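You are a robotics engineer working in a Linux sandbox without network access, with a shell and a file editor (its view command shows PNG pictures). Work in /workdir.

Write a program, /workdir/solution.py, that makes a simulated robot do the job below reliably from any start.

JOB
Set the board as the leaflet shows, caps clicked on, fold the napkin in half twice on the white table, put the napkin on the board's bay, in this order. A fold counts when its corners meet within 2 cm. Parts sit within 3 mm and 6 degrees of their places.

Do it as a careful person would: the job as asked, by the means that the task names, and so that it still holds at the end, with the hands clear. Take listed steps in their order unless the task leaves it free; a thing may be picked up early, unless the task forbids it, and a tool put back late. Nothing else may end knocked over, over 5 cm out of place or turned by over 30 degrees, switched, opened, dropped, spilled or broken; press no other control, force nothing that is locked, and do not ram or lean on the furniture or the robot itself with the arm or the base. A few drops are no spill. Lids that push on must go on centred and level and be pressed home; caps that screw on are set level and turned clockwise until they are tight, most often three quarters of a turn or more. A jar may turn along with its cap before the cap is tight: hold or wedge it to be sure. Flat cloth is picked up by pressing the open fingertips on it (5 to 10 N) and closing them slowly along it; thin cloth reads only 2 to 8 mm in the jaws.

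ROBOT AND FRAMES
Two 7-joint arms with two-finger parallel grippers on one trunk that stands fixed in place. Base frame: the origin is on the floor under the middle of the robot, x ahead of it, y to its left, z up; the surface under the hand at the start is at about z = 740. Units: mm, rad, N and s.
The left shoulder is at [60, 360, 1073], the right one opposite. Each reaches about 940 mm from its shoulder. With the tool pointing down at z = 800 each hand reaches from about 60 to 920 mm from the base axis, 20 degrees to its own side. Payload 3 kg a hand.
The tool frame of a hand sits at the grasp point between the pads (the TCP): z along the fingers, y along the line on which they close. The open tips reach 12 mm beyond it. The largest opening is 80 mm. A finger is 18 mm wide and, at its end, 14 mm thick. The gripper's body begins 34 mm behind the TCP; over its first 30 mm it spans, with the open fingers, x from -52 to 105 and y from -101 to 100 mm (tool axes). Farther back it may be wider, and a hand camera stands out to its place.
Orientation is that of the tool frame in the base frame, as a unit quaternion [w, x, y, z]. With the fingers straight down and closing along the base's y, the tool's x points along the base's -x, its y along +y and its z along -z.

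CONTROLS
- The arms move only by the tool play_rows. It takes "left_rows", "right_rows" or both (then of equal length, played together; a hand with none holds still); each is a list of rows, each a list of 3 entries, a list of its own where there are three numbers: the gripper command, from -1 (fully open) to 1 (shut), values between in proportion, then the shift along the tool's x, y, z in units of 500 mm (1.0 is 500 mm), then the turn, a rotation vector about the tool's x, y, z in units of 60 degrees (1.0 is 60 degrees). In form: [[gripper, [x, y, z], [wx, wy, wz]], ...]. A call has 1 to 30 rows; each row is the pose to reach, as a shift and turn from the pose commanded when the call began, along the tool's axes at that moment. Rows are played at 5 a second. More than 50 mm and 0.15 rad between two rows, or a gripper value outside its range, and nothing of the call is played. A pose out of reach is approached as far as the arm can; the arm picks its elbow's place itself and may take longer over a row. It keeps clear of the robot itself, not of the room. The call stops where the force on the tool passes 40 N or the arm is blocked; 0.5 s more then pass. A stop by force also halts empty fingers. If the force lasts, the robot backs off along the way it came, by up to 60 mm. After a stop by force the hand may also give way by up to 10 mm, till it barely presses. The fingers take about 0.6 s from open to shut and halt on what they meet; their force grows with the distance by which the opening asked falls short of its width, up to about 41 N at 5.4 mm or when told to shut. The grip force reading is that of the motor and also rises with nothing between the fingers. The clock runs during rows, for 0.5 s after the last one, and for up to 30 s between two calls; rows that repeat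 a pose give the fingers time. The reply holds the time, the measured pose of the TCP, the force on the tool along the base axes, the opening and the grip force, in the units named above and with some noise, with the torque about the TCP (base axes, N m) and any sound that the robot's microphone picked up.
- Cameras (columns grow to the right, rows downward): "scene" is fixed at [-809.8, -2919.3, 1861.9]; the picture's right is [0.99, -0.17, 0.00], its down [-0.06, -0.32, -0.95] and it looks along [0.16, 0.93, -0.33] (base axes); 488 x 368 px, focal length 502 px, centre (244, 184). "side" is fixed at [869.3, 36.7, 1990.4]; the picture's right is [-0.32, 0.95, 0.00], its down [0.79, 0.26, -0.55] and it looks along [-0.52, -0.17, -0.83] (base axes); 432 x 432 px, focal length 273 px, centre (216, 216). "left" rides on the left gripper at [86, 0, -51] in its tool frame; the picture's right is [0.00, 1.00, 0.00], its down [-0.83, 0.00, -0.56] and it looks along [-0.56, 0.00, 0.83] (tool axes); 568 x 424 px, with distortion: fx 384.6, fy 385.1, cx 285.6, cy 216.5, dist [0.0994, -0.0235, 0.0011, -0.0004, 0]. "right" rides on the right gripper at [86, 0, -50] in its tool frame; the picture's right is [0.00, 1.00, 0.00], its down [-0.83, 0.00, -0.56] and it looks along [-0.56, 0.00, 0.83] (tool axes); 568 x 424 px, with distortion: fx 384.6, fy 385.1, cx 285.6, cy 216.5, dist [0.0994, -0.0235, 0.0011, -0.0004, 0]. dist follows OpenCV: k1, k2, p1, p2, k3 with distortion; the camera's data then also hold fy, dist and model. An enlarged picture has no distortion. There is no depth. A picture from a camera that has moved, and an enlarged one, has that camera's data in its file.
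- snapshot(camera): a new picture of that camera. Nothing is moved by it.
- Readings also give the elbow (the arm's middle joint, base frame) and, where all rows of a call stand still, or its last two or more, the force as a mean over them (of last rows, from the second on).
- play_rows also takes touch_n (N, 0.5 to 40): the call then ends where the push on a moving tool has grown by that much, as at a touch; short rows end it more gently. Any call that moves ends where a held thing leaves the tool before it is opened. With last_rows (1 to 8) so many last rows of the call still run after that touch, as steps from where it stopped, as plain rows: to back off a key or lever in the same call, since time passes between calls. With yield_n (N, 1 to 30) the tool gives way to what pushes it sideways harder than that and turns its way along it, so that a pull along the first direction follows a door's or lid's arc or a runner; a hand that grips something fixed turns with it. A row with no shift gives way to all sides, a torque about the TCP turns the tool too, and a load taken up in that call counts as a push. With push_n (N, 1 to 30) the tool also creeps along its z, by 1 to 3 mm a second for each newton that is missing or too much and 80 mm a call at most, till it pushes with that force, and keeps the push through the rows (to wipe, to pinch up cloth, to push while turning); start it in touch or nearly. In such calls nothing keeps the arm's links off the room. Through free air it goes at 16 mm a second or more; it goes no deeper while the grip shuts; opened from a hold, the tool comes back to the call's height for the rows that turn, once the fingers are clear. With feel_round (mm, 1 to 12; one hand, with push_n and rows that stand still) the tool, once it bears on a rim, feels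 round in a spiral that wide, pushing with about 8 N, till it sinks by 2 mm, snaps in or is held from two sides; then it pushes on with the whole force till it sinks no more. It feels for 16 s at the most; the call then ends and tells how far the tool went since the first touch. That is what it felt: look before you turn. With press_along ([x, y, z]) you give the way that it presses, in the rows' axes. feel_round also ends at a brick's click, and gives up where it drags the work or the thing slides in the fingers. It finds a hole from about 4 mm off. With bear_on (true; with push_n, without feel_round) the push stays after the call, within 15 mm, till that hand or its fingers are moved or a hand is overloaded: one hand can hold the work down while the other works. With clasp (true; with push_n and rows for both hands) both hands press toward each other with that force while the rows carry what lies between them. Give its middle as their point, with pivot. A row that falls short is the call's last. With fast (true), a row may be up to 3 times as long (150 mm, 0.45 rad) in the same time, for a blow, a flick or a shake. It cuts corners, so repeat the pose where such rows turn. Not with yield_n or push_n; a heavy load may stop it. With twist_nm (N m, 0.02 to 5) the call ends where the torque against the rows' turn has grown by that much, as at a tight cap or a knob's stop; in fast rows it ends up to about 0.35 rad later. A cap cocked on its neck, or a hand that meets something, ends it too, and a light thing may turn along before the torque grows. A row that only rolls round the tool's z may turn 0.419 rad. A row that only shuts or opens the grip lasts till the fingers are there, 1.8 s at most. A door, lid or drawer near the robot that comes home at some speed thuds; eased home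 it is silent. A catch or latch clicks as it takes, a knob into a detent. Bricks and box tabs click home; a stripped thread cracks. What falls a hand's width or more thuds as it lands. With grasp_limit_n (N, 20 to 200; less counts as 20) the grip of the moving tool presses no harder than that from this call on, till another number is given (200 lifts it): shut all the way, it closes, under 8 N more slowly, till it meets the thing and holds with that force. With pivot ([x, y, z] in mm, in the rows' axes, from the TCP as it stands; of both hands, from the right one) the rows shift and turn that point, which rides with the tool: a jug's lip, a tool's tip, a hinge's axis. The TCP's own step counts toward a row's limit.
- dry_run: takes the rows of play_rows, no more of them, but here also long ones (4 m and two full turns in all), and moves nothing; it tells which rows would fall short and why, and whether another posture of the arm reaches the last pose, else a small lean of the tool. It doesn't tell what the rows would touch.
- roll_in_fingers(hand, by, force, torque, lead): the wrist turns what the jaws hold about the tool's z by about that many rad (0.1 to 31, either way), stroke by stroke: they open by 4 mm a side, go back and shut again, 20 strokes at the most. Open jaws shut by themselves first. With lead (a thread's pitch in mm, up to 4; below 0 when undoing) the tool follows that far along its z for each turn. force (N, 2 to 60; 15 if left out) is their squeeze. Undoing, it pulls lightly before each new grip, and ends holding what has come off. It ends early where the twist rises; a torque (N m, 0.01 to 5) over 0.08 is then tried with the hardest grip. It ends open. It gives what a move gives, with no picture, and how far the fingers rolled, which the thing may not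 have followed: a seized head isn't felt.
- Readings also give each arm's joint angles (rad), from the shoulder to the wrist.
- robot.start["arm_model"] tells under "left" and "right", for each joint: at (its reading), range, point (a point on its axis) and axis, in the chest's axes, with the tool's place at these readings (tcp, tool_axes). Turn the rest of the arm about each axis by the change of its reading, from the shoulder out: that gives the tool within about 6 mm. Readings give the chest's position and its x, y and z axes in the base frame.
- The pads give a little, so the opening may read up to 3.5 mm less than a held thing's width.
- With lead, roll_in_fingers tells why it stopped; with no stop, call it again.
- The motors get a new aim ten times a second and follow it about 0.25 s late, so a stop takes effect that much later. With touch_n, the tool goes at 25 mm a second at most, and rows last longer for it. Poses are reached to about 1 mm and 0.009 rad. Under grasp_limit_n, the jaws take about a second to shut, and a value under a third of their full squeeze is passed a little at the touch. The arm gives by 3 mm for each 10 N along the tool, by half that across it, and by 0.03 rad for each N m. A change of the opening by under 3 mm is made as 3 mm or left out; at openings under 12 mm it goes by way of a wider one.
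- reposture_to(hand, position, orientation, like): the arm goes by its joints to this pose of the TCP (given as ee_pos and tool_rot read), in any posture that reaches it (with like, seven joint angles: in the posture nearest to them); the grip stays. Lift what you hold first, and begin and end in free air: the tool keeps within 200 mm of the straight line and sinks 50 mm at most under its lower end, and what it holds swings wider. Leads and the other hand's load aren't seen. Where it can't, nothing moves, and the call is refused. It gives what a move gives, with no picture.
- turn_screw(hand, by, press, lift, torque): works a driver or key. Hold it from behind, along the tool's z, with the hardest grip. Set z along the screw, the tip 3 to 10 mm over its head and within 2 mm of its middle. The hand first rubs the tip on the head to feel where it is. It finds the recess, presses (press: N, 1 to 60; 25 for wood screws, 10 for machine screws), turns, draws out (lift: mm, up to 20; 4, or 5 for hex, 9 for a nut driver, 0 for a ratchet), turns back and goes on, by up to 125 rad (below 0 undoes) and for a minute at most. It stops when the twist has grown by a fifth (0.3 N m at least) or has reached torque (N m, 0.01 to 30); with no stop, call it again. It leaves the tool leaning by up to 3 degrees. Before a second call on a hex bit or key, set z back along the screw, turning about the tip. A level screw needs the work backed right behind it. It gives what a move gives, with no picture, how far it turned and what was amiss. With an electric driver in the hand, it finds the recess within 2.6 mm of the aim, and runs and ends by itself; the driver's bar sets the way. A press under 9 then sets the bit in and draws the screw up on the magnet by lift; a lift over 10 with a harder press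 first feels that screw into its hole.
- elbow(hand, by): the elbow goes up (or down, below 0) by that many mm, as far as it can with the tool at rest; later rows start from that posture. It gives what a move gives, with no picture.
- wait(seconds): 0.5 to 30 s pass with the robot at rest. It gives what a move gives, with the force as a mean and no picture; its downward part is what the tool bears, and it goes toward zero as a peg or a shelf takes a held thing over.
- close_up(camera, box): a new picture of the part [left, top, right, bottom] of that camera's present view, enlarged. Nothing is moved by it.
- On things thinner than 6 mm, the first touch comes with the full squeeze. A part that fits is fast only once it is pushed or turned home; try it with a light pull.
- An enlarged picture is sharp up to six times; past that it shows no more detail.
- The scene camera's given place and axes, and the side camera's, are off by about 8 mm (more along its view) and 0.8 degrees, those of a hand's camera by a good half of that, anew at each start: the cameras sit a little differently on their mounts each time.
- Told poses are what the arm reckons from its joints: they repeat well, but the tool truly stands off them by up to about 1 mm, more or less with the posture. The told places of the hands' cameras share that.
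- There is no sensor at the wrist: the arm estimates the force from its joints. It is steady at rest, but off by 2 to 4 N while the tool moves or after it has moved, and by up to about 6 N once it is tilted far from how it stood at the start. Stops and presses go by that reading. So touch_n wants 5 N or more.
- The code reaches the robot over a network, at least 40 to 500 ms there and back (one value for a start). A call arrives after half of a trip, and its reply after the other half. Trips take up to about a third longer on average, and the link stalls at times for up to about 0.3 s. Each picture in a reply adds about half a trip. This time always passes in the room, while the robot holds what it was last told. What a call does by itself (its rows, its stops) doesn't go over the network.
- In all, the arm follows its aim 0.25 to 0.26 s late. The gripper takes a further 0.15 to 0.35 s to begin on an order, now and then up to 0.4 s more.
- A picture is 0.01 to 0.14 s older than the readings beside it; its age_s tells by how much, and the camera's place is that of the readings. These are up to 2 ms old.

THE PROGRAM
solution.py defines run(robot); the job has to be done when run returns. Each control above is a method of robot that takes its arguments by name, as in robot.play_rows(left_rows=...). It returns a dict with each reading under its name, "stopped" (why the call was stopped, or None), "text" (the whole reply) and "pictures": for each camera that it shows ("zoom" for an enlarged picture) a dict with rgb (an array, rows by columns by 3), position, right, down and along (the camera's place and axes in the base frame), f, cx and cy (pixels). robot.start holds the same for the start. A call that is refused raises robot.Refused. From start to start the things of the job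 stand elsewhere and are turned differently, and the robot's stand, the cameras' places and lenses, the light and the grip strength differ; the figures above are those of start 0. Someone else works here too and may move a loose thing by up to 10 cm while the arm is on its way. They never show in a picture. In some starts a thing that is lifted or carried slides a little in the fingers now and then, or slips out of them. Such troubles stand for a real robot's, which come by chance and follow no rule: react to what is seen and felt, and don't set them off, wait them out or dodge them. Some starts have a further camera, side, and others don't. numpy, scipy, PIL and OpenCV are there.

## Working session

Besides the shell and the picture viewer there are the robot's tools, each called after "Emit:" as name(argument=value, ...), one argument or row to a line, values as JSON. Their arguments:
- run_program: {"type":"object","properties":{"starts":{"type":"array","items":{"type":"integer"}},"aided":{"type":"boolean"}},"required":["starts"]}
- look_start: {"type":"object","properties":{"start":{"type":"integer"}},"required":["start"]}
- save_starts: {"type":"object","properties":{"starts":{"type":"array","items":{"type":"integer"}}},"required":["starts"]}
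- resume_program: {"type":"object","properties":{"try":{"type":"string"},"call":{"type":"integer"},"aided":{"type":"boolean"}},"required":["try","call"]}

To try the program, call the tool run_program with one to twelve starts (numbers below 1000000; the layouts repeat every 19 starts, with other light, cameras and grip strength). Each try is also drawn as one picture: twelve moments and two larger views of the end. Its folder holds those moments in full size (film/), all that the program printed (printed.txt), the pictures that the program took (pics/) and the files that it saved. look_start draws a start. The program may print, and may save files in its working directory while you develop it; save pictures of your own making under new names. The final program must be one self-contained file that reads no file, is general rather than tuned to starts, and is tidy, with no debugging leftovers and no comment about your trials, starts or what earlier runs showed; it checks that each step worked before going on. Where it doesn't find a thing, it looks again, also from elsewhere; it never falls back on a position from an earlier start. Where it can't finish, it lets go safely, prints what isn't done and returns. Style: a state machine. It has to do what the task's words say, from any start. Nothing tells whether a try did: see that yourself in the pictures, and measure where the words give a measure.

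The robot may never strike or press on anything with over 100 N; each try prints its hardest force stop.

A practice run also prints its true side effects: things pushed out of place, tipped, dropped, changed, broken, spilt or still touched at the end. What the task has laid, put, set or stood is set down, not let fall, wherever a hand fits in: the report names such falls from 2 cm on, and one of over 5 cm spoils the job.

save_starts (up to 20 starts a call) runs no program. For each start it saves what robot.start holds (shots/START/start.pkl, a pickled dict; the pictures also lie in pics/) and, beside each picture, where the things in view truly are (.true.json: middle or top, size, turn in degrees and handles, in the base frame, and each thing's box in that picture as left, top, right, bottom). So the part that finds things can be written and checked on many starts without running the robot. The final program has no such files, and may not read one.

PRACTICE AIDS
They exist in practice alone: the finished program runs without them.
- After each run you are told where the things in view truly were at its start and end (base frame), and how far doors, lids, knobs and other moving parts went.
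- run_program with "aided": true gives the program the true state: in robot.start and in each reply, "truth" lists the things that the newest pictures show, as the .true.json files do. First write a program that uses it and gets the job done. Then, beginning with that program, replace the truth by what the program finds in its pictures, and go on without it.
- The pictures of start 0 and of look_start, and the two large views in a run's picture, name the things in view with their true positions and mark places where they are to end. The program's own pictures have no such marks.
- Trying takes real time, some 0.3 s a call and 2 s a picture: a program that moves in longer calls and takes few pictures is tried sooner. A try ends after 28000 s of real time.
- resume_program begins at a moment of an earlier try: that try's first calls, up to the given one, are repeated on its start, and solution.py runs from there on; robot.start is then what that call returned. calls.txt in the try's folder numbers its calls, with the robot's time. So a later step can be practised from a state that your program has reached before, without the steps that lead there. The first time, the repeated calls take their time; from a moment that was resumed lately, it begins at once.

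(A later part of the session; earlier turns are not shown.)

Emit:
run_program(
  starts=[1254,1260,1266,1267,1268,1269,1270,1271,1272,1273,1274,1275],
)

```text
start 1254: the program ran to its end; ended at 805 s after 369 calls; force stops 0; side effects: none; picture: runs/066_start1254/film.png
truly, at the start (base frame, mm): small martini glass middle [675.0, 222.0, 796.0], turned 63.0 degrees; copper cup middle [652.0, -3.0, 761.0], turned 176.0 degrees; olive dish middle [451.0, -311.0, 753.0], turned 174.0 degrees; vermouth atomiser middle [384.0, -330.0, 778.0], turned -99.0 degrees; small carafe middle [777.0, -339.0, 784.0], turned -33.0 degrees; carafe stopper middle [765.0, 179.0, 752.0], turned 30.0 degrees; atomiser cap middle [721.0, -190.0, 752.0], turned -12.0 degrees; napkin middle [478.0, 105.0, 740.0], its own corners [[345.0, 241.0, 741.0], [341.0, -19.0, 742.0], [604.0, -26.0, 741.0], [608.0, 234.0, 741.0]], 100% lying open; white table top [675.0, 410.0, 740.0], turned 90.0 degrees; board's bay top [450.0, -160.0, 753.0], turned -90.0 degrees; martini board middle [515.0, -160.0, 751.0], turned -90.0 degrees; small holder middle [660.0, 104.0, 746.0], turned -90.0 degrees; lemon bitters bottle middle [525.0, -495.0, 792.0], turned 12.0 degrees; plum bitters bottle middle [607.0, -495.0, 792.0], turned 12.0 degrees; orange bitters bottle middle [690.0, -495.0, 792.0], turned 0.0 degrees
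truly, at the end (base frame, mm): small martini glass middle [640.0, -94.0, 809.0], turned 37.0 degrees; copper cup middle [641.0, -221.0, 774.0], turned 149.0 degrees; olive dish middle [582.0, -156.0, 766.0], turned 126.0 degrees; vermouth atomiser middle [573.0, -234.0, 791.0], turned -63.0 degrees; small carafe middle [641.0, -221.0, 801.0], turned -21.0 degrees; atomiser cap middle [573.0, -234.0, 823.0], turned 22.0 degrees; napkin middle [430.0, -163.0, 757.0], its own corners [[392.0, -83.0, 761.0], [394.0, -86.0, 754.0], [394.0, -92.0, 755.0], [399.0, -80.0, 754.0]], 27% lying open; white table top [675.0, 410.0, 740.0], turned 90.0 degrees; board's bay top [450.0, -160.0, 753.0], turned -90.0 degrees; green dasher middle [464.0, -570.0, 772.0], turned 90.0 degrees; purple dasher middle [464.0, -620.0, 772.0], turned 90.0 degrees; red dust cap middle [412.0, -570.0, 757.0], turned 90.0 degrees; yellow dust cap middle [412.0, -620.0, 757.0], turned 90.0 degrees; orange dasher middle [464.0, -520.0, 772.0], turned 90.0 degrees; blue dust cap middle [412.0, -520.0, 757.0], turned 90.0 degrees; red dasher middle [464.0, -670.0, 772.0], turned 90.0 degrees
The board is set and the napkin lies in its bay.

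start 1260: the program ran to its end; ended at 809 s after 451 calls; force stops 0; side effects: none; picture: runs/066_start1260/film.png
truly, at the start (base frame, mm): small martini glass middle [814.0, 234.0, 796.0], turned 113.0 degrees; copper cup middle [731.0, -46.0, 761.0], turned 79.0 degrees; olive dish middle [473.0, -387.0, 753.0], turned 62.0 degrees; vermouth atomiser middle [561.0, -405.0, 778.0], turned 94.0 degrees; small carafe middle [714.0, -374.0, 784.0], turned -126.0 degrees; carafe stopper middle [737.0, 184.0, 752.0], turned 158.0 degrees; atomiser cap middle [798.0, 13.0, 752.0], turned -44.0 degrees; napkin middle [521.0, 96.0, 740.0], its own corners [[396.0, 239.0, 741.0], [377.0, -20.0, 742.0], [639.0, -42.0, 741.0], [658.0, 217.0, 741.0]], 100% lying open; white table top [725.0, 360.0, 740.0], turned 90.0 degrees; board's bay top [500.0, -210.0, 753.0], turned -90.0 degrees; small holder middle [710.0, 54.0, 746.0], turned -90.0 degrees; martini board middle [565.0, -210.0, 751.0], turned -90.0 degrees; lemon bitters bottle middle [575.0, -545.0, 792.0], turned 12.0 degrees; plum bitters bottle middle [657.0, -545.0, 792.0], turned 12.0 degrees; orange bitters bottle middle [740.0, -545.0, 792.0], turned 0.0 degrees; leaflet middle [946.0, -193.0, 873.0], turned -94.0 degrees
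truly, at the end (base frame, mm): small martini glass middle [691.0, -145.0, 809.0], turned 84.0 degrees; copper cup middle [690.0, -271.0, 774.0], turned 6.0 degrees; olive dish middle [631.0, -204.0, 766.0], turned 71.0 degrees; vermouth atomiser middle [624.0, -283.0, 791.0], turned 66.0 degrees; small carafe middle [691.0, -271.0, 801.0], turned -48.0 degrees; atomiser cap middle [624.0, -283.0, 823.0], turned -64.0 degrees; napkin middle [520.0, -211.0, 758.0], its own corners [[528.0, -123.0, 757.0], [535.0, -127.0, 754.0], [532.0, -131.0, 755.0], [536.0, -126.0, 755.0]], 27% lying open; white table top [725.0, 360.0, 740.0], turned 90.0 degrees; board's bay top [500.0, -210.0, 753.0], turned -90.0 degrees; blue dust cap middle [462.0, -570.0, 757.0], turned 90.0 degrees; red dust cap middle [462.0, -620.0, 757.0], turned 90.0 degrees; orange dasher middle [514.0, -570.0, 772.0], turned 90.0 degrees; green dasher middle [514.0, -620.0, 772.0], turned 90.0 degrees; yellow dust cap middle [462.0, -670.0, 757.0], turned 90.0 degrees; lemon bitters bottle middle [575.0, -545.0, 792.0], turned 12.0 degrees; purple dasher middle [514.0, -670.0, 772.0], turned 90.0 degrees
carry: it slipped out of the fingers
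The board is set and the napkin lies in its bay.

start 1266: the program ran to its end; ended at 664 s after 347 calls; force stops 0; side effects: none; picture: runs/066_start1266/film.png
truly, at the start (base frame, mm): small martini glass middle [812.0, 380.0, 796.0], turned -36.0 degrees; copper cup middle [639.0, 455.0, 761.0], turned 118.0 degrees; olive dish middle [650.0, -183.0, 753.0], turned 70.0 degrees; vermouth atomiser middle [487.0, -179.0, 778.0], turned -68.0 degrees; small carafe middle [782.0, -111.0, 784.0], turned 27.0 degrees; carafe stopper middle [611.0, 302.0, 753.0], turned 10.0 degrees; atomiser cap middle [621.0, 189.0, 753.0], turned -64.0 degrees; napkin middle [528.0, 255.0, 740.0], its own corners [[395.0, 391.0, 741.0], [391.0, 131.0, 742.0], [654.0, 124.0, 741.0], [657.0, 384.0, 741.0]], 100% lying open; white table top [725.0, 560.0, 740.0], turned 90.0 degrees; board's bay top [500.0, -10.0, 753.0], turned -90.0 degrees; martini board middle [565.0, -10.0, 751.0], turned -90.0 degrees; small holder middle [710.0, 254.0, 746.0], turned -90.0 degrees; lemon bitters bottle middle [575.0, -345.0, 792.0], turned 12.0 degrees; plum bitters bottle middle [657.0, -345.0, 792.0], turned 12.0 degrees; orange bitters bottle middle [740.0, -345.0, 792.0], turned 0.0 degrees
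truly, at the end (base frame, mm): small martini glass middle [690.0, 56.0, 809.0], turned -63.0 degrees; copper cup middle [691.0, -71.0, 774.0], turned 73.0 degrees; olive dish middle [631.0, -5.0, 766.0], turned 61.0 degrees; vermouth atomiser middle [624.0, -84.0, 791.0], turned -44.0 degrees; small carafe middle [691.0, -71.0, 801.0], turned 34.0 degrees; atomiser cap middle [624.0, -84.0, 823.0], turned -85.0 degrees; napkin middle [485.0, -13.0, 757.0], its own corners [[449.0, 70.0, 760.0], [458.0, 64.0, 754.0], [456.0, 61.0, 754.0], [457.0, 72.0, 754.0]], 27% lying open; white table top [725.0, 560.0, 740.0], turned 90.0 degrees; board's bay top [500.0, -10.0, 753.0], turned -90.0 degrees; orange dust cap middle [462.0, -570.0, 757.0], turned 90.0 degrees; purple dust cap middle [462.0, -520.0, 757.0], turned 90.0 degrees; blue dasher middle [514.0, -570.0, 772.0], turned 90.0 degrees; red dasher middle [514.0, -520.0, 772.0], turned 90.0 degrees; yellow dust cap middle [462.0, -470.0, 757.0], turned 90.0 degrees; purple dasher middle [514.0, -470.0, 772.0], turned 90.0 degrees; dasher holder middle [488.0, -495.0, 747.0], turned -90.0 degrees
The board is set and the napkin lies in its bay.

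start 1267: the program ran to its end; ended at 608 s after 353 calls; force stops 0; side effects: none; picture: runs/066_start1267/film.png
truly, at the start (base frame, mm): small martini glass middle [751.0, 230.0, 796.0], turned 16.0 degrees; copper cup middle [781.0, -97.0, 761.0], turned -85.0 degrees; olive dish middle [721.0, -369.0, 753.0], turned -98.0 degrees; vermouth atomiser middle [473.0, -394.0, 778.0], turned 84.0 degrees; small carafe middle [647.0, -380.0, 784.0], turned 137.0 degrees; carafe stopper middle [798.0, 10.0, 752.0], turned -53.0 degrees; atomiser cap middle [597.0, 19.0, 753.0], turned 128.0 degrees; napkin middle [528.0, 55.0, 740.0], its own corners [[395.0, 191.0, 741.0], [391.0, -69.0, 742.0], [654.0, -76.0, 741.0], [658.0, 184.0, 741.0]], 100% lying open; white table top [725.0, 360.0, 740.0], turned 90.0 degrees; board's bay top [500.0, -210.0, 753.0], turned -90.0 degrees; small holder middle [710.0, 54.0, 746.0], turned -90.0 degrees; martini board middle [565.0, -210.0, 751.0], turned -90.0 degrees; lemon bitters bottle middle [575.0, -545.0, 792.0], turned 12.0 degrees; orange dasher middle [514.0, -570.0, 772.0], turned 90.0 degrees; blue dust cap middle [462.0, -570.0, 757.0], turned 90.0 degrees; plum bitters bottle middle [657.0, -545.0, 792.0], turned 12.0 degrees
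truly, at the end (base frame, mm): small martini glass middle [690.0, -145.0, 809.0], turned -12.0 degrees; copper cup middle [690.0, -272.0, 774.0], turned -97.0 degrees; olive dish middle [631.0, -204.0, 766.0], turned -73.0 degrees; vermouth atomiser middle [624.0, -283.0, 791.0], turned 62.0 degrees; small carafe middle [691.0, -272.0, 801.0], turned 148.0 degrees; carafe stopper middle [691.0, -272.0, 846.0], turned -69.0 degrees; atomiser cap middle [624.0, -283.0, 823.0], turned 101.0 degrees; napkin middle [500.0, -208.0, 756.0], its own corners [[484.0, -122.0, 760.0], [489.0, -120.0, 754.0], [487.0, -131.0, 755.0], [490.0, -122.0, 755.0]], 27% lying open; white table top [725.0, 360.0, 740.0], turned 90.0 degrees; board's bay top [500.0, -210.0, 753.0], turned -90.0 degrees; blue dust cap middle [462.0, -570.0, 757.0], turned 90.0 degrees; red dust cap middle [462.0, -620.0, 757.0], turned 90.0 degrees; orange dasher middle [514.0, -570.0, 772.0], turned 90.0 degrees; green dasher middle [514.0, -620.0, 772.0], turned 90.0 degrees; yellow dust cap middle [462.0, -670.0, 757.0], turned 90.0 degrees; lemon bitters bottle middle [575.0, -545.0, 792.0], turned 12.0 degrees
The board is set and the napkin lies in its bay.

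start 1268: the program ran to its end; ended at 687 s after 360 calls; force stops 0; side effects: none; picture: runs/066_start1268/film.png
truly, at the start (base frame, mm): small martini glass middle [802.0, 279.0, 796.0], turned -32.0 degrees; copper cup middle [676.0, 400.0, 761.0], turned 44.0 degrees; olive dish middle [589.0, -276.0, 753.0], turned -87.0 degrees; vermouth atomiser middle [512.0, -299.0, 778.0], turned 52.0 degrees; small carafe middle [731.0, -274.0, 784.0], turned 60.0 degrees; carafe stopper middle [743.0, 54.0, 752.0], turned 101.0 degrees; atomiser cap middle [608.0, 111.0, 753.0], turned -44.0 degrees; napkin middle [528.0, 155.0, 740.0], its own corners [[395.0, 291.0, 741.0], [391.0, 31.0, 742.0], [654.0, 24.0, 741.0], [658.0, 284.0, 741.0]], 100% lying open; white table top [725.0, 460.0, 740.0], turned 90.0 degrees; board's bay top [500.0, -110.0, 753.0], turned -90.0 degrees; martini board middle [565.0, -110.0, 751.0], turned -90.0 degrees; small holder middle [710.0, 154.0, 746.0], turned -90.0 degrees; lemon bitters bottle middle [575.0, -445.0, 792.0], turned 12.0 degrees; plum bitters bottle middle [657.0, -445.0, 792.0], turned 12.0 degrees; orange bitters bottle middle [740.0, -445.0, 792.0], turned 0.0 degrees; leaflet middle [890.0, -82.0, 873.0], turned -86.0 degrees
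truly, at the end (base frame, mm): small martini glass middle [691.0, -46.0, 809.0], turned -59.0 degrees; copper cup middle [691.0, -172.0, 774.0], turned -122.0 degrees; olive dish middle [631.0, -106.0, 766.0], turned -62.0 degrees; vermouth atomiser middle [622.0, -184.0, 791.0], turned 91.0 degrees; small carafe middle [691.0, -172.0, 801.0], turned 71.0 degrees; atomiser cap middle [622.0, -184.0, 824.0], turned -67.0 degrees; napkin middle [486.0, -110.0, 757.0], its own corners [[459.0, -23.0, 757.0], [462.0, -32.0, 754.0], [460.0, -33.0, 754.0], [470.0, -23.0, 754.0]], 26% lying open; white table top [725.0, 460.0, 740.0], turned 90.0 degrees; board's bay top [500.0, -110.0, 753.0], turned -90.0 degrees; yellow dust cap middle [462.0, -570.0, 757.0], turned 90.0 degrees; purple dust cap middle [462.0, -620.0, 757.0], turned 90.0 degrees; red dust cap middle [462.0, -520.0, 757.0], turned 90.0 degrees; purple dasher middle [514.0, -570.0, 772.0], turned 90.0 degrees; red dasher middle [514.0, -620.0, 772.0], turned 90.0 degrees; green dasher middle [514.0, -520.0, 772.0], turned 90.0 degrees; orange dust cap middle [462.0, -670.0, 757.0], turned 90.0 degrees
The board is set and the napkin lies in its bay.

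start 1269: the program ran to its end; ended at 640 s after 371 calls; force stops 0; side effects: none; picture: runs/066_start1269/film.png
truly, at the start (base frame, mm): small martini glass middle [805.0, 213.0, 796.0], turned -99.0 degrees; copper cup middle [682.0, 279.0, 761.0], turned -130.0 degrees; olive dish middle [631.0, -315.0, 753.0], turned 82.0 degrees; vermouth atomiser middle [446.0, -314.0, 778.0], turned -17.0 degrees; small carafe middle [789.0, -329.0, 784.0], turned 131.0 degrees; carafe stopper middle [757.0, 5.0, 752.0], turned -134.0 degrees; atomiser cap middle [707.0, 86.0, 753.0], turned 8.0 degrees; napkin middle [578.0, 105.0, 740.0], its own corners [[445.0, 241.0, 741.0], [441.0, -19.0, 742.0], [704.0, -26.0, 741.0], [708.0, 234.0, 741.0]], 100% lying open; white table top [775.0, 410.0, 740.0], turned 90.0 degrees; board's bay top [550.0, -160.0, 753.0], turned -90.0 degrees; martini board middle [615.0, -160.0, 751.0], turned -90.0 degrees; small holder middle [760.0, 104.0, 746.0], turned -90.0 degrees; lemon bitters bottle middle [625.0, -495.0, 792.0], turned 12.0 degrees; plum bitters bottle middle [707.0, -495.0, 792.0], turned 12.0 degrees
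truly, at the end (base frame, mm): small martini glass middle [740.0, -95.0, 809.0], turned -121.0 degrees; copper cup middle [740.0, -221.0, 774.0], turned 172.0 degrees; olive dish middle [682.0, -155.0, 766.0], turned 56.0 degrees; vermouth atomiser middle [673.0, -233.0, 791.0], turned -11.0 degrees; small carafe middle [739.0, -220.0, 801.0], turned 139.0 degrees; atomiser cap middle [673.0, -233.0, 824.0], turned 0.0 degrees; napkin middle [536.0, -162.0, 757.0], its own corners [[502.0, -78.0, 762.0], [509.0, -86.0, 754.0], [506.0, -88.0, 754.0], [514.0, -76.0, 754.0]], 27% lying open; white table top [775.0, 410.0, 740.0], turned 90.0 degrees; board's bay top [550.0, -160.0, 753.0], turned -90.0 degrees; red dust cap middle [512.0, -570.0, 757.0], turned 90.0 degrees; yellow dust cap middle [512.0, -620.0, 757.0], turned 90.0 degrees; blue dust cap middle [512.0, -520.0, 757.0], turned 90.0 degrees; purple dust cap middle [512.0, -670.0, 757.0], turned 90.0 degrees; green dasher middle [564.0, -570.0, 772.0], turned 90.0 degrees; purple dasher middle [564.0, -620.0, 772.0], turned 90.0 degrees; orange dasher middle [564.0, -520.0, 772.0], turned 90.0 degrees
The board is set and the napkin lies in its bay.

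start 1270: the program ran to its end; ended at 594 s after 349 calls; force stops 0; side effects: none; picture: runs/066_start1270/film.png
truly, at the start (base frame, mm): small martini glass middle [696.0, 199.0, 796.0], turned 175.0 degrees; copper cup middle [587.0, -7.0, 761.0], turned 92.0 degrees; olive dish middle [484.0, -321.0, 753.0], turned -49.0 degrees; vermouth atomiser middle [308.0, -356.0, 778.0], turned -62.0 degrees; small carafe middle [618.0, -333.0, 784.0], turned -51.0 degrees; carafe stopper middle [480.0, 108.0, 753.0], turned -177.0 degrees; atomiser cap middle [530.0, 204.0, 753.0], turned -122.0 degrees; napkin middle [428.0, 105.0, 740.0], its own corners [[295.0, 241.0, 741.0], [291.0, -19.0, 742.0], [554.0, -26.0, 741.0], [558.0, 234.0, 741.0]], 100% lying open; white table top [625.0, 410.0, 740.0], turned 90.0 degrees; board's bay top [400.0, -160.0, 753.0], turned -90.0 degrees; martini board middle [465.0, -160.0, 751.0], turned -90.0 degrees; small holder middle [610.0, 104.0, 746.0], turned -90.0 degrees; leaflet middle [768.0, -132.0, 873.0], turned -92.0 degrees; lemon bitters bottle middle [475.0, -495.0, 792.0], turned 12.0 degrees; plum bitters bottle middle [557.0, -495.0, 792.0], turned 12.0 degrees; orange bitters bottle middle [640.0, -495.0, 792.0], turned 0.0 degrees
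truly, at the end (base frame, mm): small martini glass middle [589.0, -96.0, 809.0], turned 148.0 degrees; copper cup middle [591.0, -221.0, 774.0], turned 28.0 degrees; olive dish middle [530.0, -155.0, 766.0], turned -46.0 degrees; vermouth atomiser middle [524.0, -233.0, 791.0], turned -17.0 degrees; small carafe middle [590.0, -222.0, 801.0], turned -41.0 degrees; atomiser cap middle [524.0, -233.0, 823.0], turned -157.0 degrees; napkin middle [413.0, -163.0, 758.0], its own corners [[405.0, -79.0, 762.0], [413.0, -80.0, 754.0], [412.0, -78.0, 755.0], [420.0, -75.0, 755.0]], 27% lying open; white table top [625.0, 410.0, 740.0], turned 90.0 degrees; board's bay top [400.0, -160.0, 753.0], turned -90.0 degrees; green dasher middle [414.0, -570.0, 772.0], turned 90.0 degrees; purple dasher middle [414.0, -620.0, 772.0], turned 90.0 degrees; lemon bitters bottle middle [475.0, -495.0, 792.0], turned 12.0 degrees; orange dasher middle [414.0, -520.0, 772.0], turned 90.0 degrees; red dust cap middle [362.0, -570.0, 757.0], turned 90.0 degrees; red dasher middle [414.0, -670.0, 772.0], turned 90.0 degrees; yellow dust cap middle [362.0, -620.0, 757.0], turned 90.0 degrees
The board is set and the napkin lies in its bay.

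start 1271: the program ran to its end; ended at 692 s after 415 calls; force stops 0; side effects: none; picture: runs/066_start1271/film.png
truly, at the start (base frame, mm): small martini glass middle [758.0, 89.0, 796.0], turned 47.0 degrees; copper cup middle [646.0, 294.0, 761.0], turned 114.0 degrees; olive dish middle [359.0, -368.0, 753.0], turned 112.0 degrees; vermouth atomiser middle [708.0, -419.0, 778.0], turned 26.0 degrees; small carafe middle [433.0, -362.0, 784.0], turned 0.0 degrees; carafe stopper middle [641.0, 171.0, 752.0], turned 93.0 degrees; atomiser cap middle [642.0, 218.0, 752.0], turned 118.0 degrees; napkin middle [462.0, 66.0, 740.0], its own corners [[313.0, 185.0, 741.0], [340.0, -73.0, 742.0], [601.0, -50.0, 741.0], [575.0, 209.0, 741.0]], 100% lying open; white table top [675.0, 360.0, 740.0], turned 90.0 degrees; board's bay top [450.0, -210.0, 753.0], turned -90.0 degrees; martini board middle [515.0, -210.0, 751.0], turned -90.0 degrees; small holder middle [660.0, 54.0, 746.0], turned -90.0 degrees; plum bitters bottle middle [607.0, -545.0, 792.0], turned 12.0 degrees; orange bitters bottle middle [690.0, -545.0, 792.0], turned 0.0 degrees; lemon bitters bottle middle [525.0, -545.0, 792.0], turned 12.0 degrees; leaflet middle [904.0, -194.0, 873.0], turned -91.0 degrees
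truly, at the end (base frame, mm): small martini glass middle [640.0, -145.0, 809.0], turned 28.0 degrees; copper cup middle [640.0, -272.0, 774.0], turned 135.0 degrees; olive dish middle [582.0, -205.0, 766.0], turned 117.0 degrees; vermouth atomiser middle [573.0, -283.0, 791.0], turned 44.0 degrees; small carafe middle [639.0, -273.0, 801.0], turned 9.0 degrees; atomiser cap middle [573.0, -283.0, 823.0], turned 70.0 degrees; napkin middle [441.0, -208.0, 757.0], its own corners [[421.0, -120.0, 761.0], [427.0, -126.0, 754.0], [425.0, -128.0, 754.0], [432.0, -120.0, 755.0]], 27% lying open; white table top [675.0, 360.0, 740.0], turned 90.0 degrees; board's bay top [450.0, -210.0, 753.0], turned -90.0 degrees; orange dasher middle [464.0, -570.0, 772.0], turned 90.0 degrees; green dasher middle [464.0, -620.0, 772.0], turned 90.0 degrees; lemon bitters bottle middle [525.0, -545.0, 792.0], turned 12.0 degrees; blue dust cap middle [412.0, -570.0, 757.0], turned 90.0 degrees; red dust cap middle [412.0, -620.0, 757.0], turned 90.0 degrees; purple dasher middle [464.0, -670.0, 772.0], turned 90.0 degrees; yellow dust cap middle [412.0, -670.0, 757.0], turned 90.0 degrees
The board is set and the napkin lies in its bay.

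start 1272: the program ran to its end; ended at 869 s after 460 calls; force stops 0; side effects: none; picture: runs/066_start1272/film.png
truly, at the start (base frame, mm): small martini glass middle [758.0, 372.0, 796.0], turned 76.0 degrees; copper cup middle [750.0, 109.0, 761.0], turned 95.0 degrees; olive dish middle [524.0, -258.0, 753.0], turned 114.0 degrees; vermouth atomiser middle [830.0, -225.0, 778.0], turned -42.0 degrees; small carafe middle [684.0, -211.0, 784.0], turned -136.0 degrees; carafe stopper middle [667.0, 71.0, 752.0], turned 81.0 degrees; atomiser cap middle [837.0, 261.0, 752.0], turned 7.0 degrees; napkin middle [573.0, 264.0, 740.0], its own corners [[426.0, 386.0, 741.0], [448.0, 127.0, 742.0], [710.0, 146.0, 741.0], [688.0, 405.0, 741.0]], 100% lying open; white table top [775.0, 510.0, 740.0], turned 90.0 degrees; board's bay top [550.0, -60.0, 753.0], turned -90.0 degrees; martini board middle [615.0, -60.0, 751.0], turned -90.0 degrees; lemon bitters bottle middle [625.0, -395.0, 792.0], turned 12.0 degrees; plum bitters bottle middle [707.0, -395.0, 792.0], turned 12.0 degrees; small holder middle [760.0, 204.0, 746.0], turned -90.0 degrees; orange bitters bottle middle [790.0, -395.0, 792.0], turned 0.0 degrees; leaflet middle [978.0, -10.0, 873.0], turned -92.0 degrees
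truly, at the end (base frame, mm): small martini glass middle [740.0, 5.0, 809.0], turned 47.0 degrees; copper cup middle [741.0, -122.0, 774.0], turned 111.0 degrees; olive dish middle [681.0, -55.0, 766.0], turned 73.0 degrees; vermouth atomiser middle [674.0, -134.0, 791.0], turned -8.0 degrees; small carafe middle [739.0, -122.0, 801.0], turned -129.0 degrees; atomiser cap middle [674.0, -134.0, 824.0], turned -21.0 degrees; napkin middle [540.0, -63.0, 757.0], its own corners [[521.0, 24.0, 757.0], [522.0, 24.0, 754.0], [523.0, 15.0, 755.0], [530.0, 24.0, 755.0]], 27% lying open; white table top [775.0, 510.0, 740.0], turned 90.0 degrees; board's bay top [550.0, -60.0, 753.0], turned -90.0 degrees; purple dust cap middle [512.0, -570.0, 757.0], turned 90.0 degrees; orange dust cap middle [512.0, -620.0, 757.0], turned 90.0 degrees; yellow dust cap middle [512.0, -520.0, 757.0], turned 90.0 degrees; red dasher middle [564.0, -570.0, 772.0], turned 90.0 degrees; blue dasher middle [564.0, -620.0, 772.0], turned 90.0 degrees; purple dasher middle [564.0, -520.0, 772.0], turned 90.0 degrees; red dust cap middle [512.0, -470.0, 757.0], turned 90.0 degrees
set_down: the atomiser does not go into its place
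inspect: the atomiser did not stay where it was put
The board is set and the napkin lies in its bay.

start 1273: the program ran to its end; ended at 769 s after 403 calls; force stops 0; side effects: none; picture: runs/066_start1273/film.png
truly, at the start (base frame, mm): small martini glass middle [675.0, 221.0, 796.0], turned 63.0 degrees; copper cup middle [652.0, -4.0, 761.0], turned 176.0 degrees; olive dish middle [451.0, -311.0, 753.0], turned 173.0 degrees; vermouth atomiser middle [384.0, -331.0, 778.0], turned -99.0 degrees; small carafe middle [777.0, -339.0, 784.0], turned -33.0 degrees; carafe stopper middle [765.0, 179.0, 752.0], turned 30.0 degrees; atomiser cap middle [721.0, -190.0, 752.0], turned -12.0 degrees; napkin middle [478.0, 105.0, 740.0], its own corners [[345.0, 241.0, 741.0], [341.0, -19.0, 742.0], [604.0, -26.0, 741.0], [608.0, 234.0, 741.0]], 100% lying open; white table top [675.0, 410.0, 740.0], turned 90.0 degrees; board's bay top [450.0, -160.0, 753.0], turned -90.0 degrees; plum bitters bottle middle [607.0, -495.0, 792.0], turned 12.0 degrees; lemon bitters bottle middle [525.0, -495.0, 792.0], turned 12.0 degrees; orange bitters bottle middle [690.0, -495.0, 792.0], turned 0.0 degrees; small holder middle [660.0, 104.0, 746.0], turned -90.0 degrees; martini board middle [515.0, -160.0, 751.0], turned -90.0 degrees; bitters caddy middle [615.0, -680.0, 764.0], turned -90.0 degrees
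truly, at the end (base frame, mm): small martini glass middle [640.0, -96.0, 809.0], turned 37.0 degrees; copper cup middle [640.0, -222.0, 774.0], turned 149.0 degrees; olive dish middle [580.0, -155.0, 766.0], turned 127.0 degrees; vermouth atomiser middle [573.0, -234.0, 791.0], turned -63.0 degrees; small carafe middle [640.0, -222.0, 801.0], turned -21.0 degrees; atomiser cap middle [573.0, -234.0, 823.0], turned 22.0 degrees; napkin middle [471.0, -154.0, 757.0], its own corners [[476.0, -66.0, 758.0], [481.0, -64.0, 754.0], [480.0, -74.0, 755.0], [490.0, -71.0, 755.0]], 28% lying open; white table top [675.0, 410.0, 740.0], turned 90.0 degrees; board's bay top [450.0, -160.0, 753.0], turned -90.0 degrees; green dasher middle [464.0, -570.0, 772.0], turned 90.0 degrees; purple dasher middle [464.0, -620.0, 772.0], turned 90.0 degrees; red dust cap middle [412.0, -570.0, 757.0], turned 90.0 degrees; yellow dust cap middle [412.0, -620.0, 757.0], turned 90.0 degrees; orange dasher middle [464.0, -520.0, 772.0], turned 90.0 degrees; blue dust cap middle [412.0, -520.0, 757.0], turned 90.0 degrees; red dasher middle [464.0, -670.0, 772.0], turned 90.0 degrees
grasp: the stopper is not under the fingers
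The board is set and the napkin lies in its bay.

start 1274: the program ran to its end; ended at 709 s after 373 calls; force stops 0; side effects: none; picture: runs/066_start1274/film.png
truly, at the start (base frame, mm): small martini glass middle [709.0, 279.0, 796.0], turned 79.0 degrees; copper cup middle [762.0, 52.0, 761.0], turned 104.0 degrees; olive dish middle [568.0, -259.0, 753.0], turned -177.0 degrees; vermouth atomiser middle [781.0, -254.0, 778.0], turned -109.0 degrees; small carafe middle [774.0, -190.0, 784.0], turned -75.0 degrees; carafe stopper middle [772.0, 239.0, 752.0], turned 61.0 degrees; atomiser cap middle [604.0, 44.0, 753.0], turned -51.0 degrees; napkin middle [528.0, 155.0, 740.0], its own corners [[395.0, 291.0, 741.0], [391.0, 31.0, 742.0], [654.0, 24.0, 741.0], [658.0, 284.0, 741.0]], 100% lying open; white table top [725.0, 460.0, 740.0], turned 90.0 degrees; board's bay top [500.0, -110.0, 753.0], turned -90.0 degrees; plum bitters bottle middle [657.0, -445.0, 792.0], turned 12.0 degrees; martini board middle [565.0, -110.0, 751.0], turned -90.0 degrees; lemon bitters bottle middle [575.0, -445.0, 792.0], turned 12.0 degrees; orange bitters bottle middle [740.0, -445.0, 792.0], turned 0.0 degrees; small holder middle [710.0, 154.0, 746.0], turned -90.0 degrees; leaflet middle [941.0, -18.0, 873.0], turned -97.0 degrees
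truly, at the end (base frame, mm): small martini glass middle [691.0, -45.0, 809.0], turned 54.0 degrees; copper cup middle [691.0, -172.0, 774.0], turned 91.0 degrees; olive dish middle [632.0, -106.0, 766.0], turned 142.0 degrees; vermouth atomiser middle [624.0, -184.0, 791.0], turned -70.0 degrees; small carafe middle [691.0, -173.0, 801.0], turned -71.0 degrees; atomiser cap middle [624.0, -184.0, 823.0], turned -42.0 degrees; napkin middle [486.0, -113.0, 757.0], its own corners [[448.0, -29.0, 759.0], [460.0, -35.0, 754.0], [456.0, -39.0, 754.0], [460.0, -27.0, 754.0]], 27% lying open; white table top [725.0, 460.0, 740.0], turned 90.0 degrees; board's bay top [500.0, -110.0, 753.0], turned -90.0 degrees; yellow dust cap middle [462.0, -570.0, 757.0], turned 90.0 degrees; purple dust cap middle [462.0, -620.0, 757.0], turned 90.0 degrees; purple dasher middle [514.0, -570.0, 772.0], turned 90.0 degrees; red dust cap middle [462.0, -520.0, 757.0], turned 90.0 degrees; red dasher middle [514.0, -620.0, 772.0], turned 90.0 degrees; green dasher middle [514.0, -520.0, 772.0], turned 90.0 degrees; orange dust cap middle [462.0, -670.0, 757.0], turned 90.0 degrees
The board is set and the napkin lies in its bay.

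start 1275: the program ran to its end; ended at 622 s after 343 calls; force stops 0; side effects: none; picture: runs/066_start1275/film.png
truly, at the start (base frame, mm): small martini glass middle [785.0, 134.0, 796.0], turned -175.0 degrees; copper cup middle [778.0, -26.0, 761.0], turned 86.0 degrees; olive dish middle [707.0, -414.0, 753.0], turned -30.0 degrees; vermouth atomiser middle [626.0, -387.0, 778.0], turned -37.0 degrees; small carafe middle [775.0, -312.0, 784.0], turned -162.0 degrees; carafe stopper middle [762.0, -199.0, 752.0], turned -86.0 degrees; atomiser cap middle [632.0, -71.0, 752.0], turned -122.0 degrees; napkin middle [508.0, 109.0, 740.0], its own corners [[383.0, 253.0, 741.0], [364.0, -6.0, 742.0], [626.0, -30.0, 741.0], [645.0, 230.0, 741.0]], 100% lying open; white table top [725.0, 360.0, 740.0], turned 90.0 degrees; board's bay top [500.0, -210.0, 753.0], turned -90.0 degrees; martini board middle [565.0, -210.0, 751.0], turned -90.0 degrees; small holder middle [710.0, 54.0, 746.0], turned -90.0 degrees; lemon bitters bottle middle [575.0, -545.0, 792.0], turned 12.0 degrees; plum bitters bottle middle [657.0, -545.0, 792.0], turned 12.0 degrees; orange bitters bottle middle [740.0, -545.0, 792.0], turned 0.0 degrees; leaflet middle [926.0, -186.0, 873.0], turned -89.0 degrees
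truly, at the end (base frame, mm): small martini glass middle [690.0, -146.0, 809.0], turned 164.0 degrees; copper cup middle [690.0, -271.0, 774.0], turned 74.0 degrees; olive dish middle [631.0, -205.0, 766.0], turned 25.0 degrees; vermouth atomiser middle [624.0, -283.0, 791.0], turned -27.0 degrees; small carafe middle [690.0, -271.0, 801.0], turned -159.0 degrees; carafe stopper middle [690.0, -271.0, 846.0], turned -86.0 degrees; atomiser cap middle [624.0, -284.0, 824.0], turned 158.0 degrees; napkin middle [502.0, -209.0, 757.0], its own corners [[492.0, -120.0, 758.0], [499.0, -124.0, 754.0], [496.0, -129.0, 755.0], [504.0, -121.0, 754.0]], 27% lying open; white table top [725.0, 360.0, 740.0], turned 90.0 degrees; board's bay top [500.0, -210.0, 753.0], turned -90.0 degrees; blue dust cap middle [462.0, -570.0, 757.0], turned 90.0 degrees; red dust cap middle [462.0, -620.0, 757.0], turned 90.0 degrees; orange dasher middle [514.0, -570.0, 772.0], turned 90.0 degrees; green dasher middle [514.0, -620.0, 772.0], turned 90.0 degrees; yellow dust cap middle [462.0, -670.0, 757.0], turned 90.0 degrees; purple dasher middle [514.0, -670.0, 772.0], turned 90.0 degrees
The board is set and the napkin lies in its bay.
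```

```bash
cd /workdir && cat src/*.py | cmp - solution.py && echo same && python3 -m py_compile solution.py && echo compiles && wc -l solution.py && grep -nE "open\(|pickle|imwrite|np\.save|np\.load|truth" solution.py | head
```

```text
same
compiles
2173 solution.py
```

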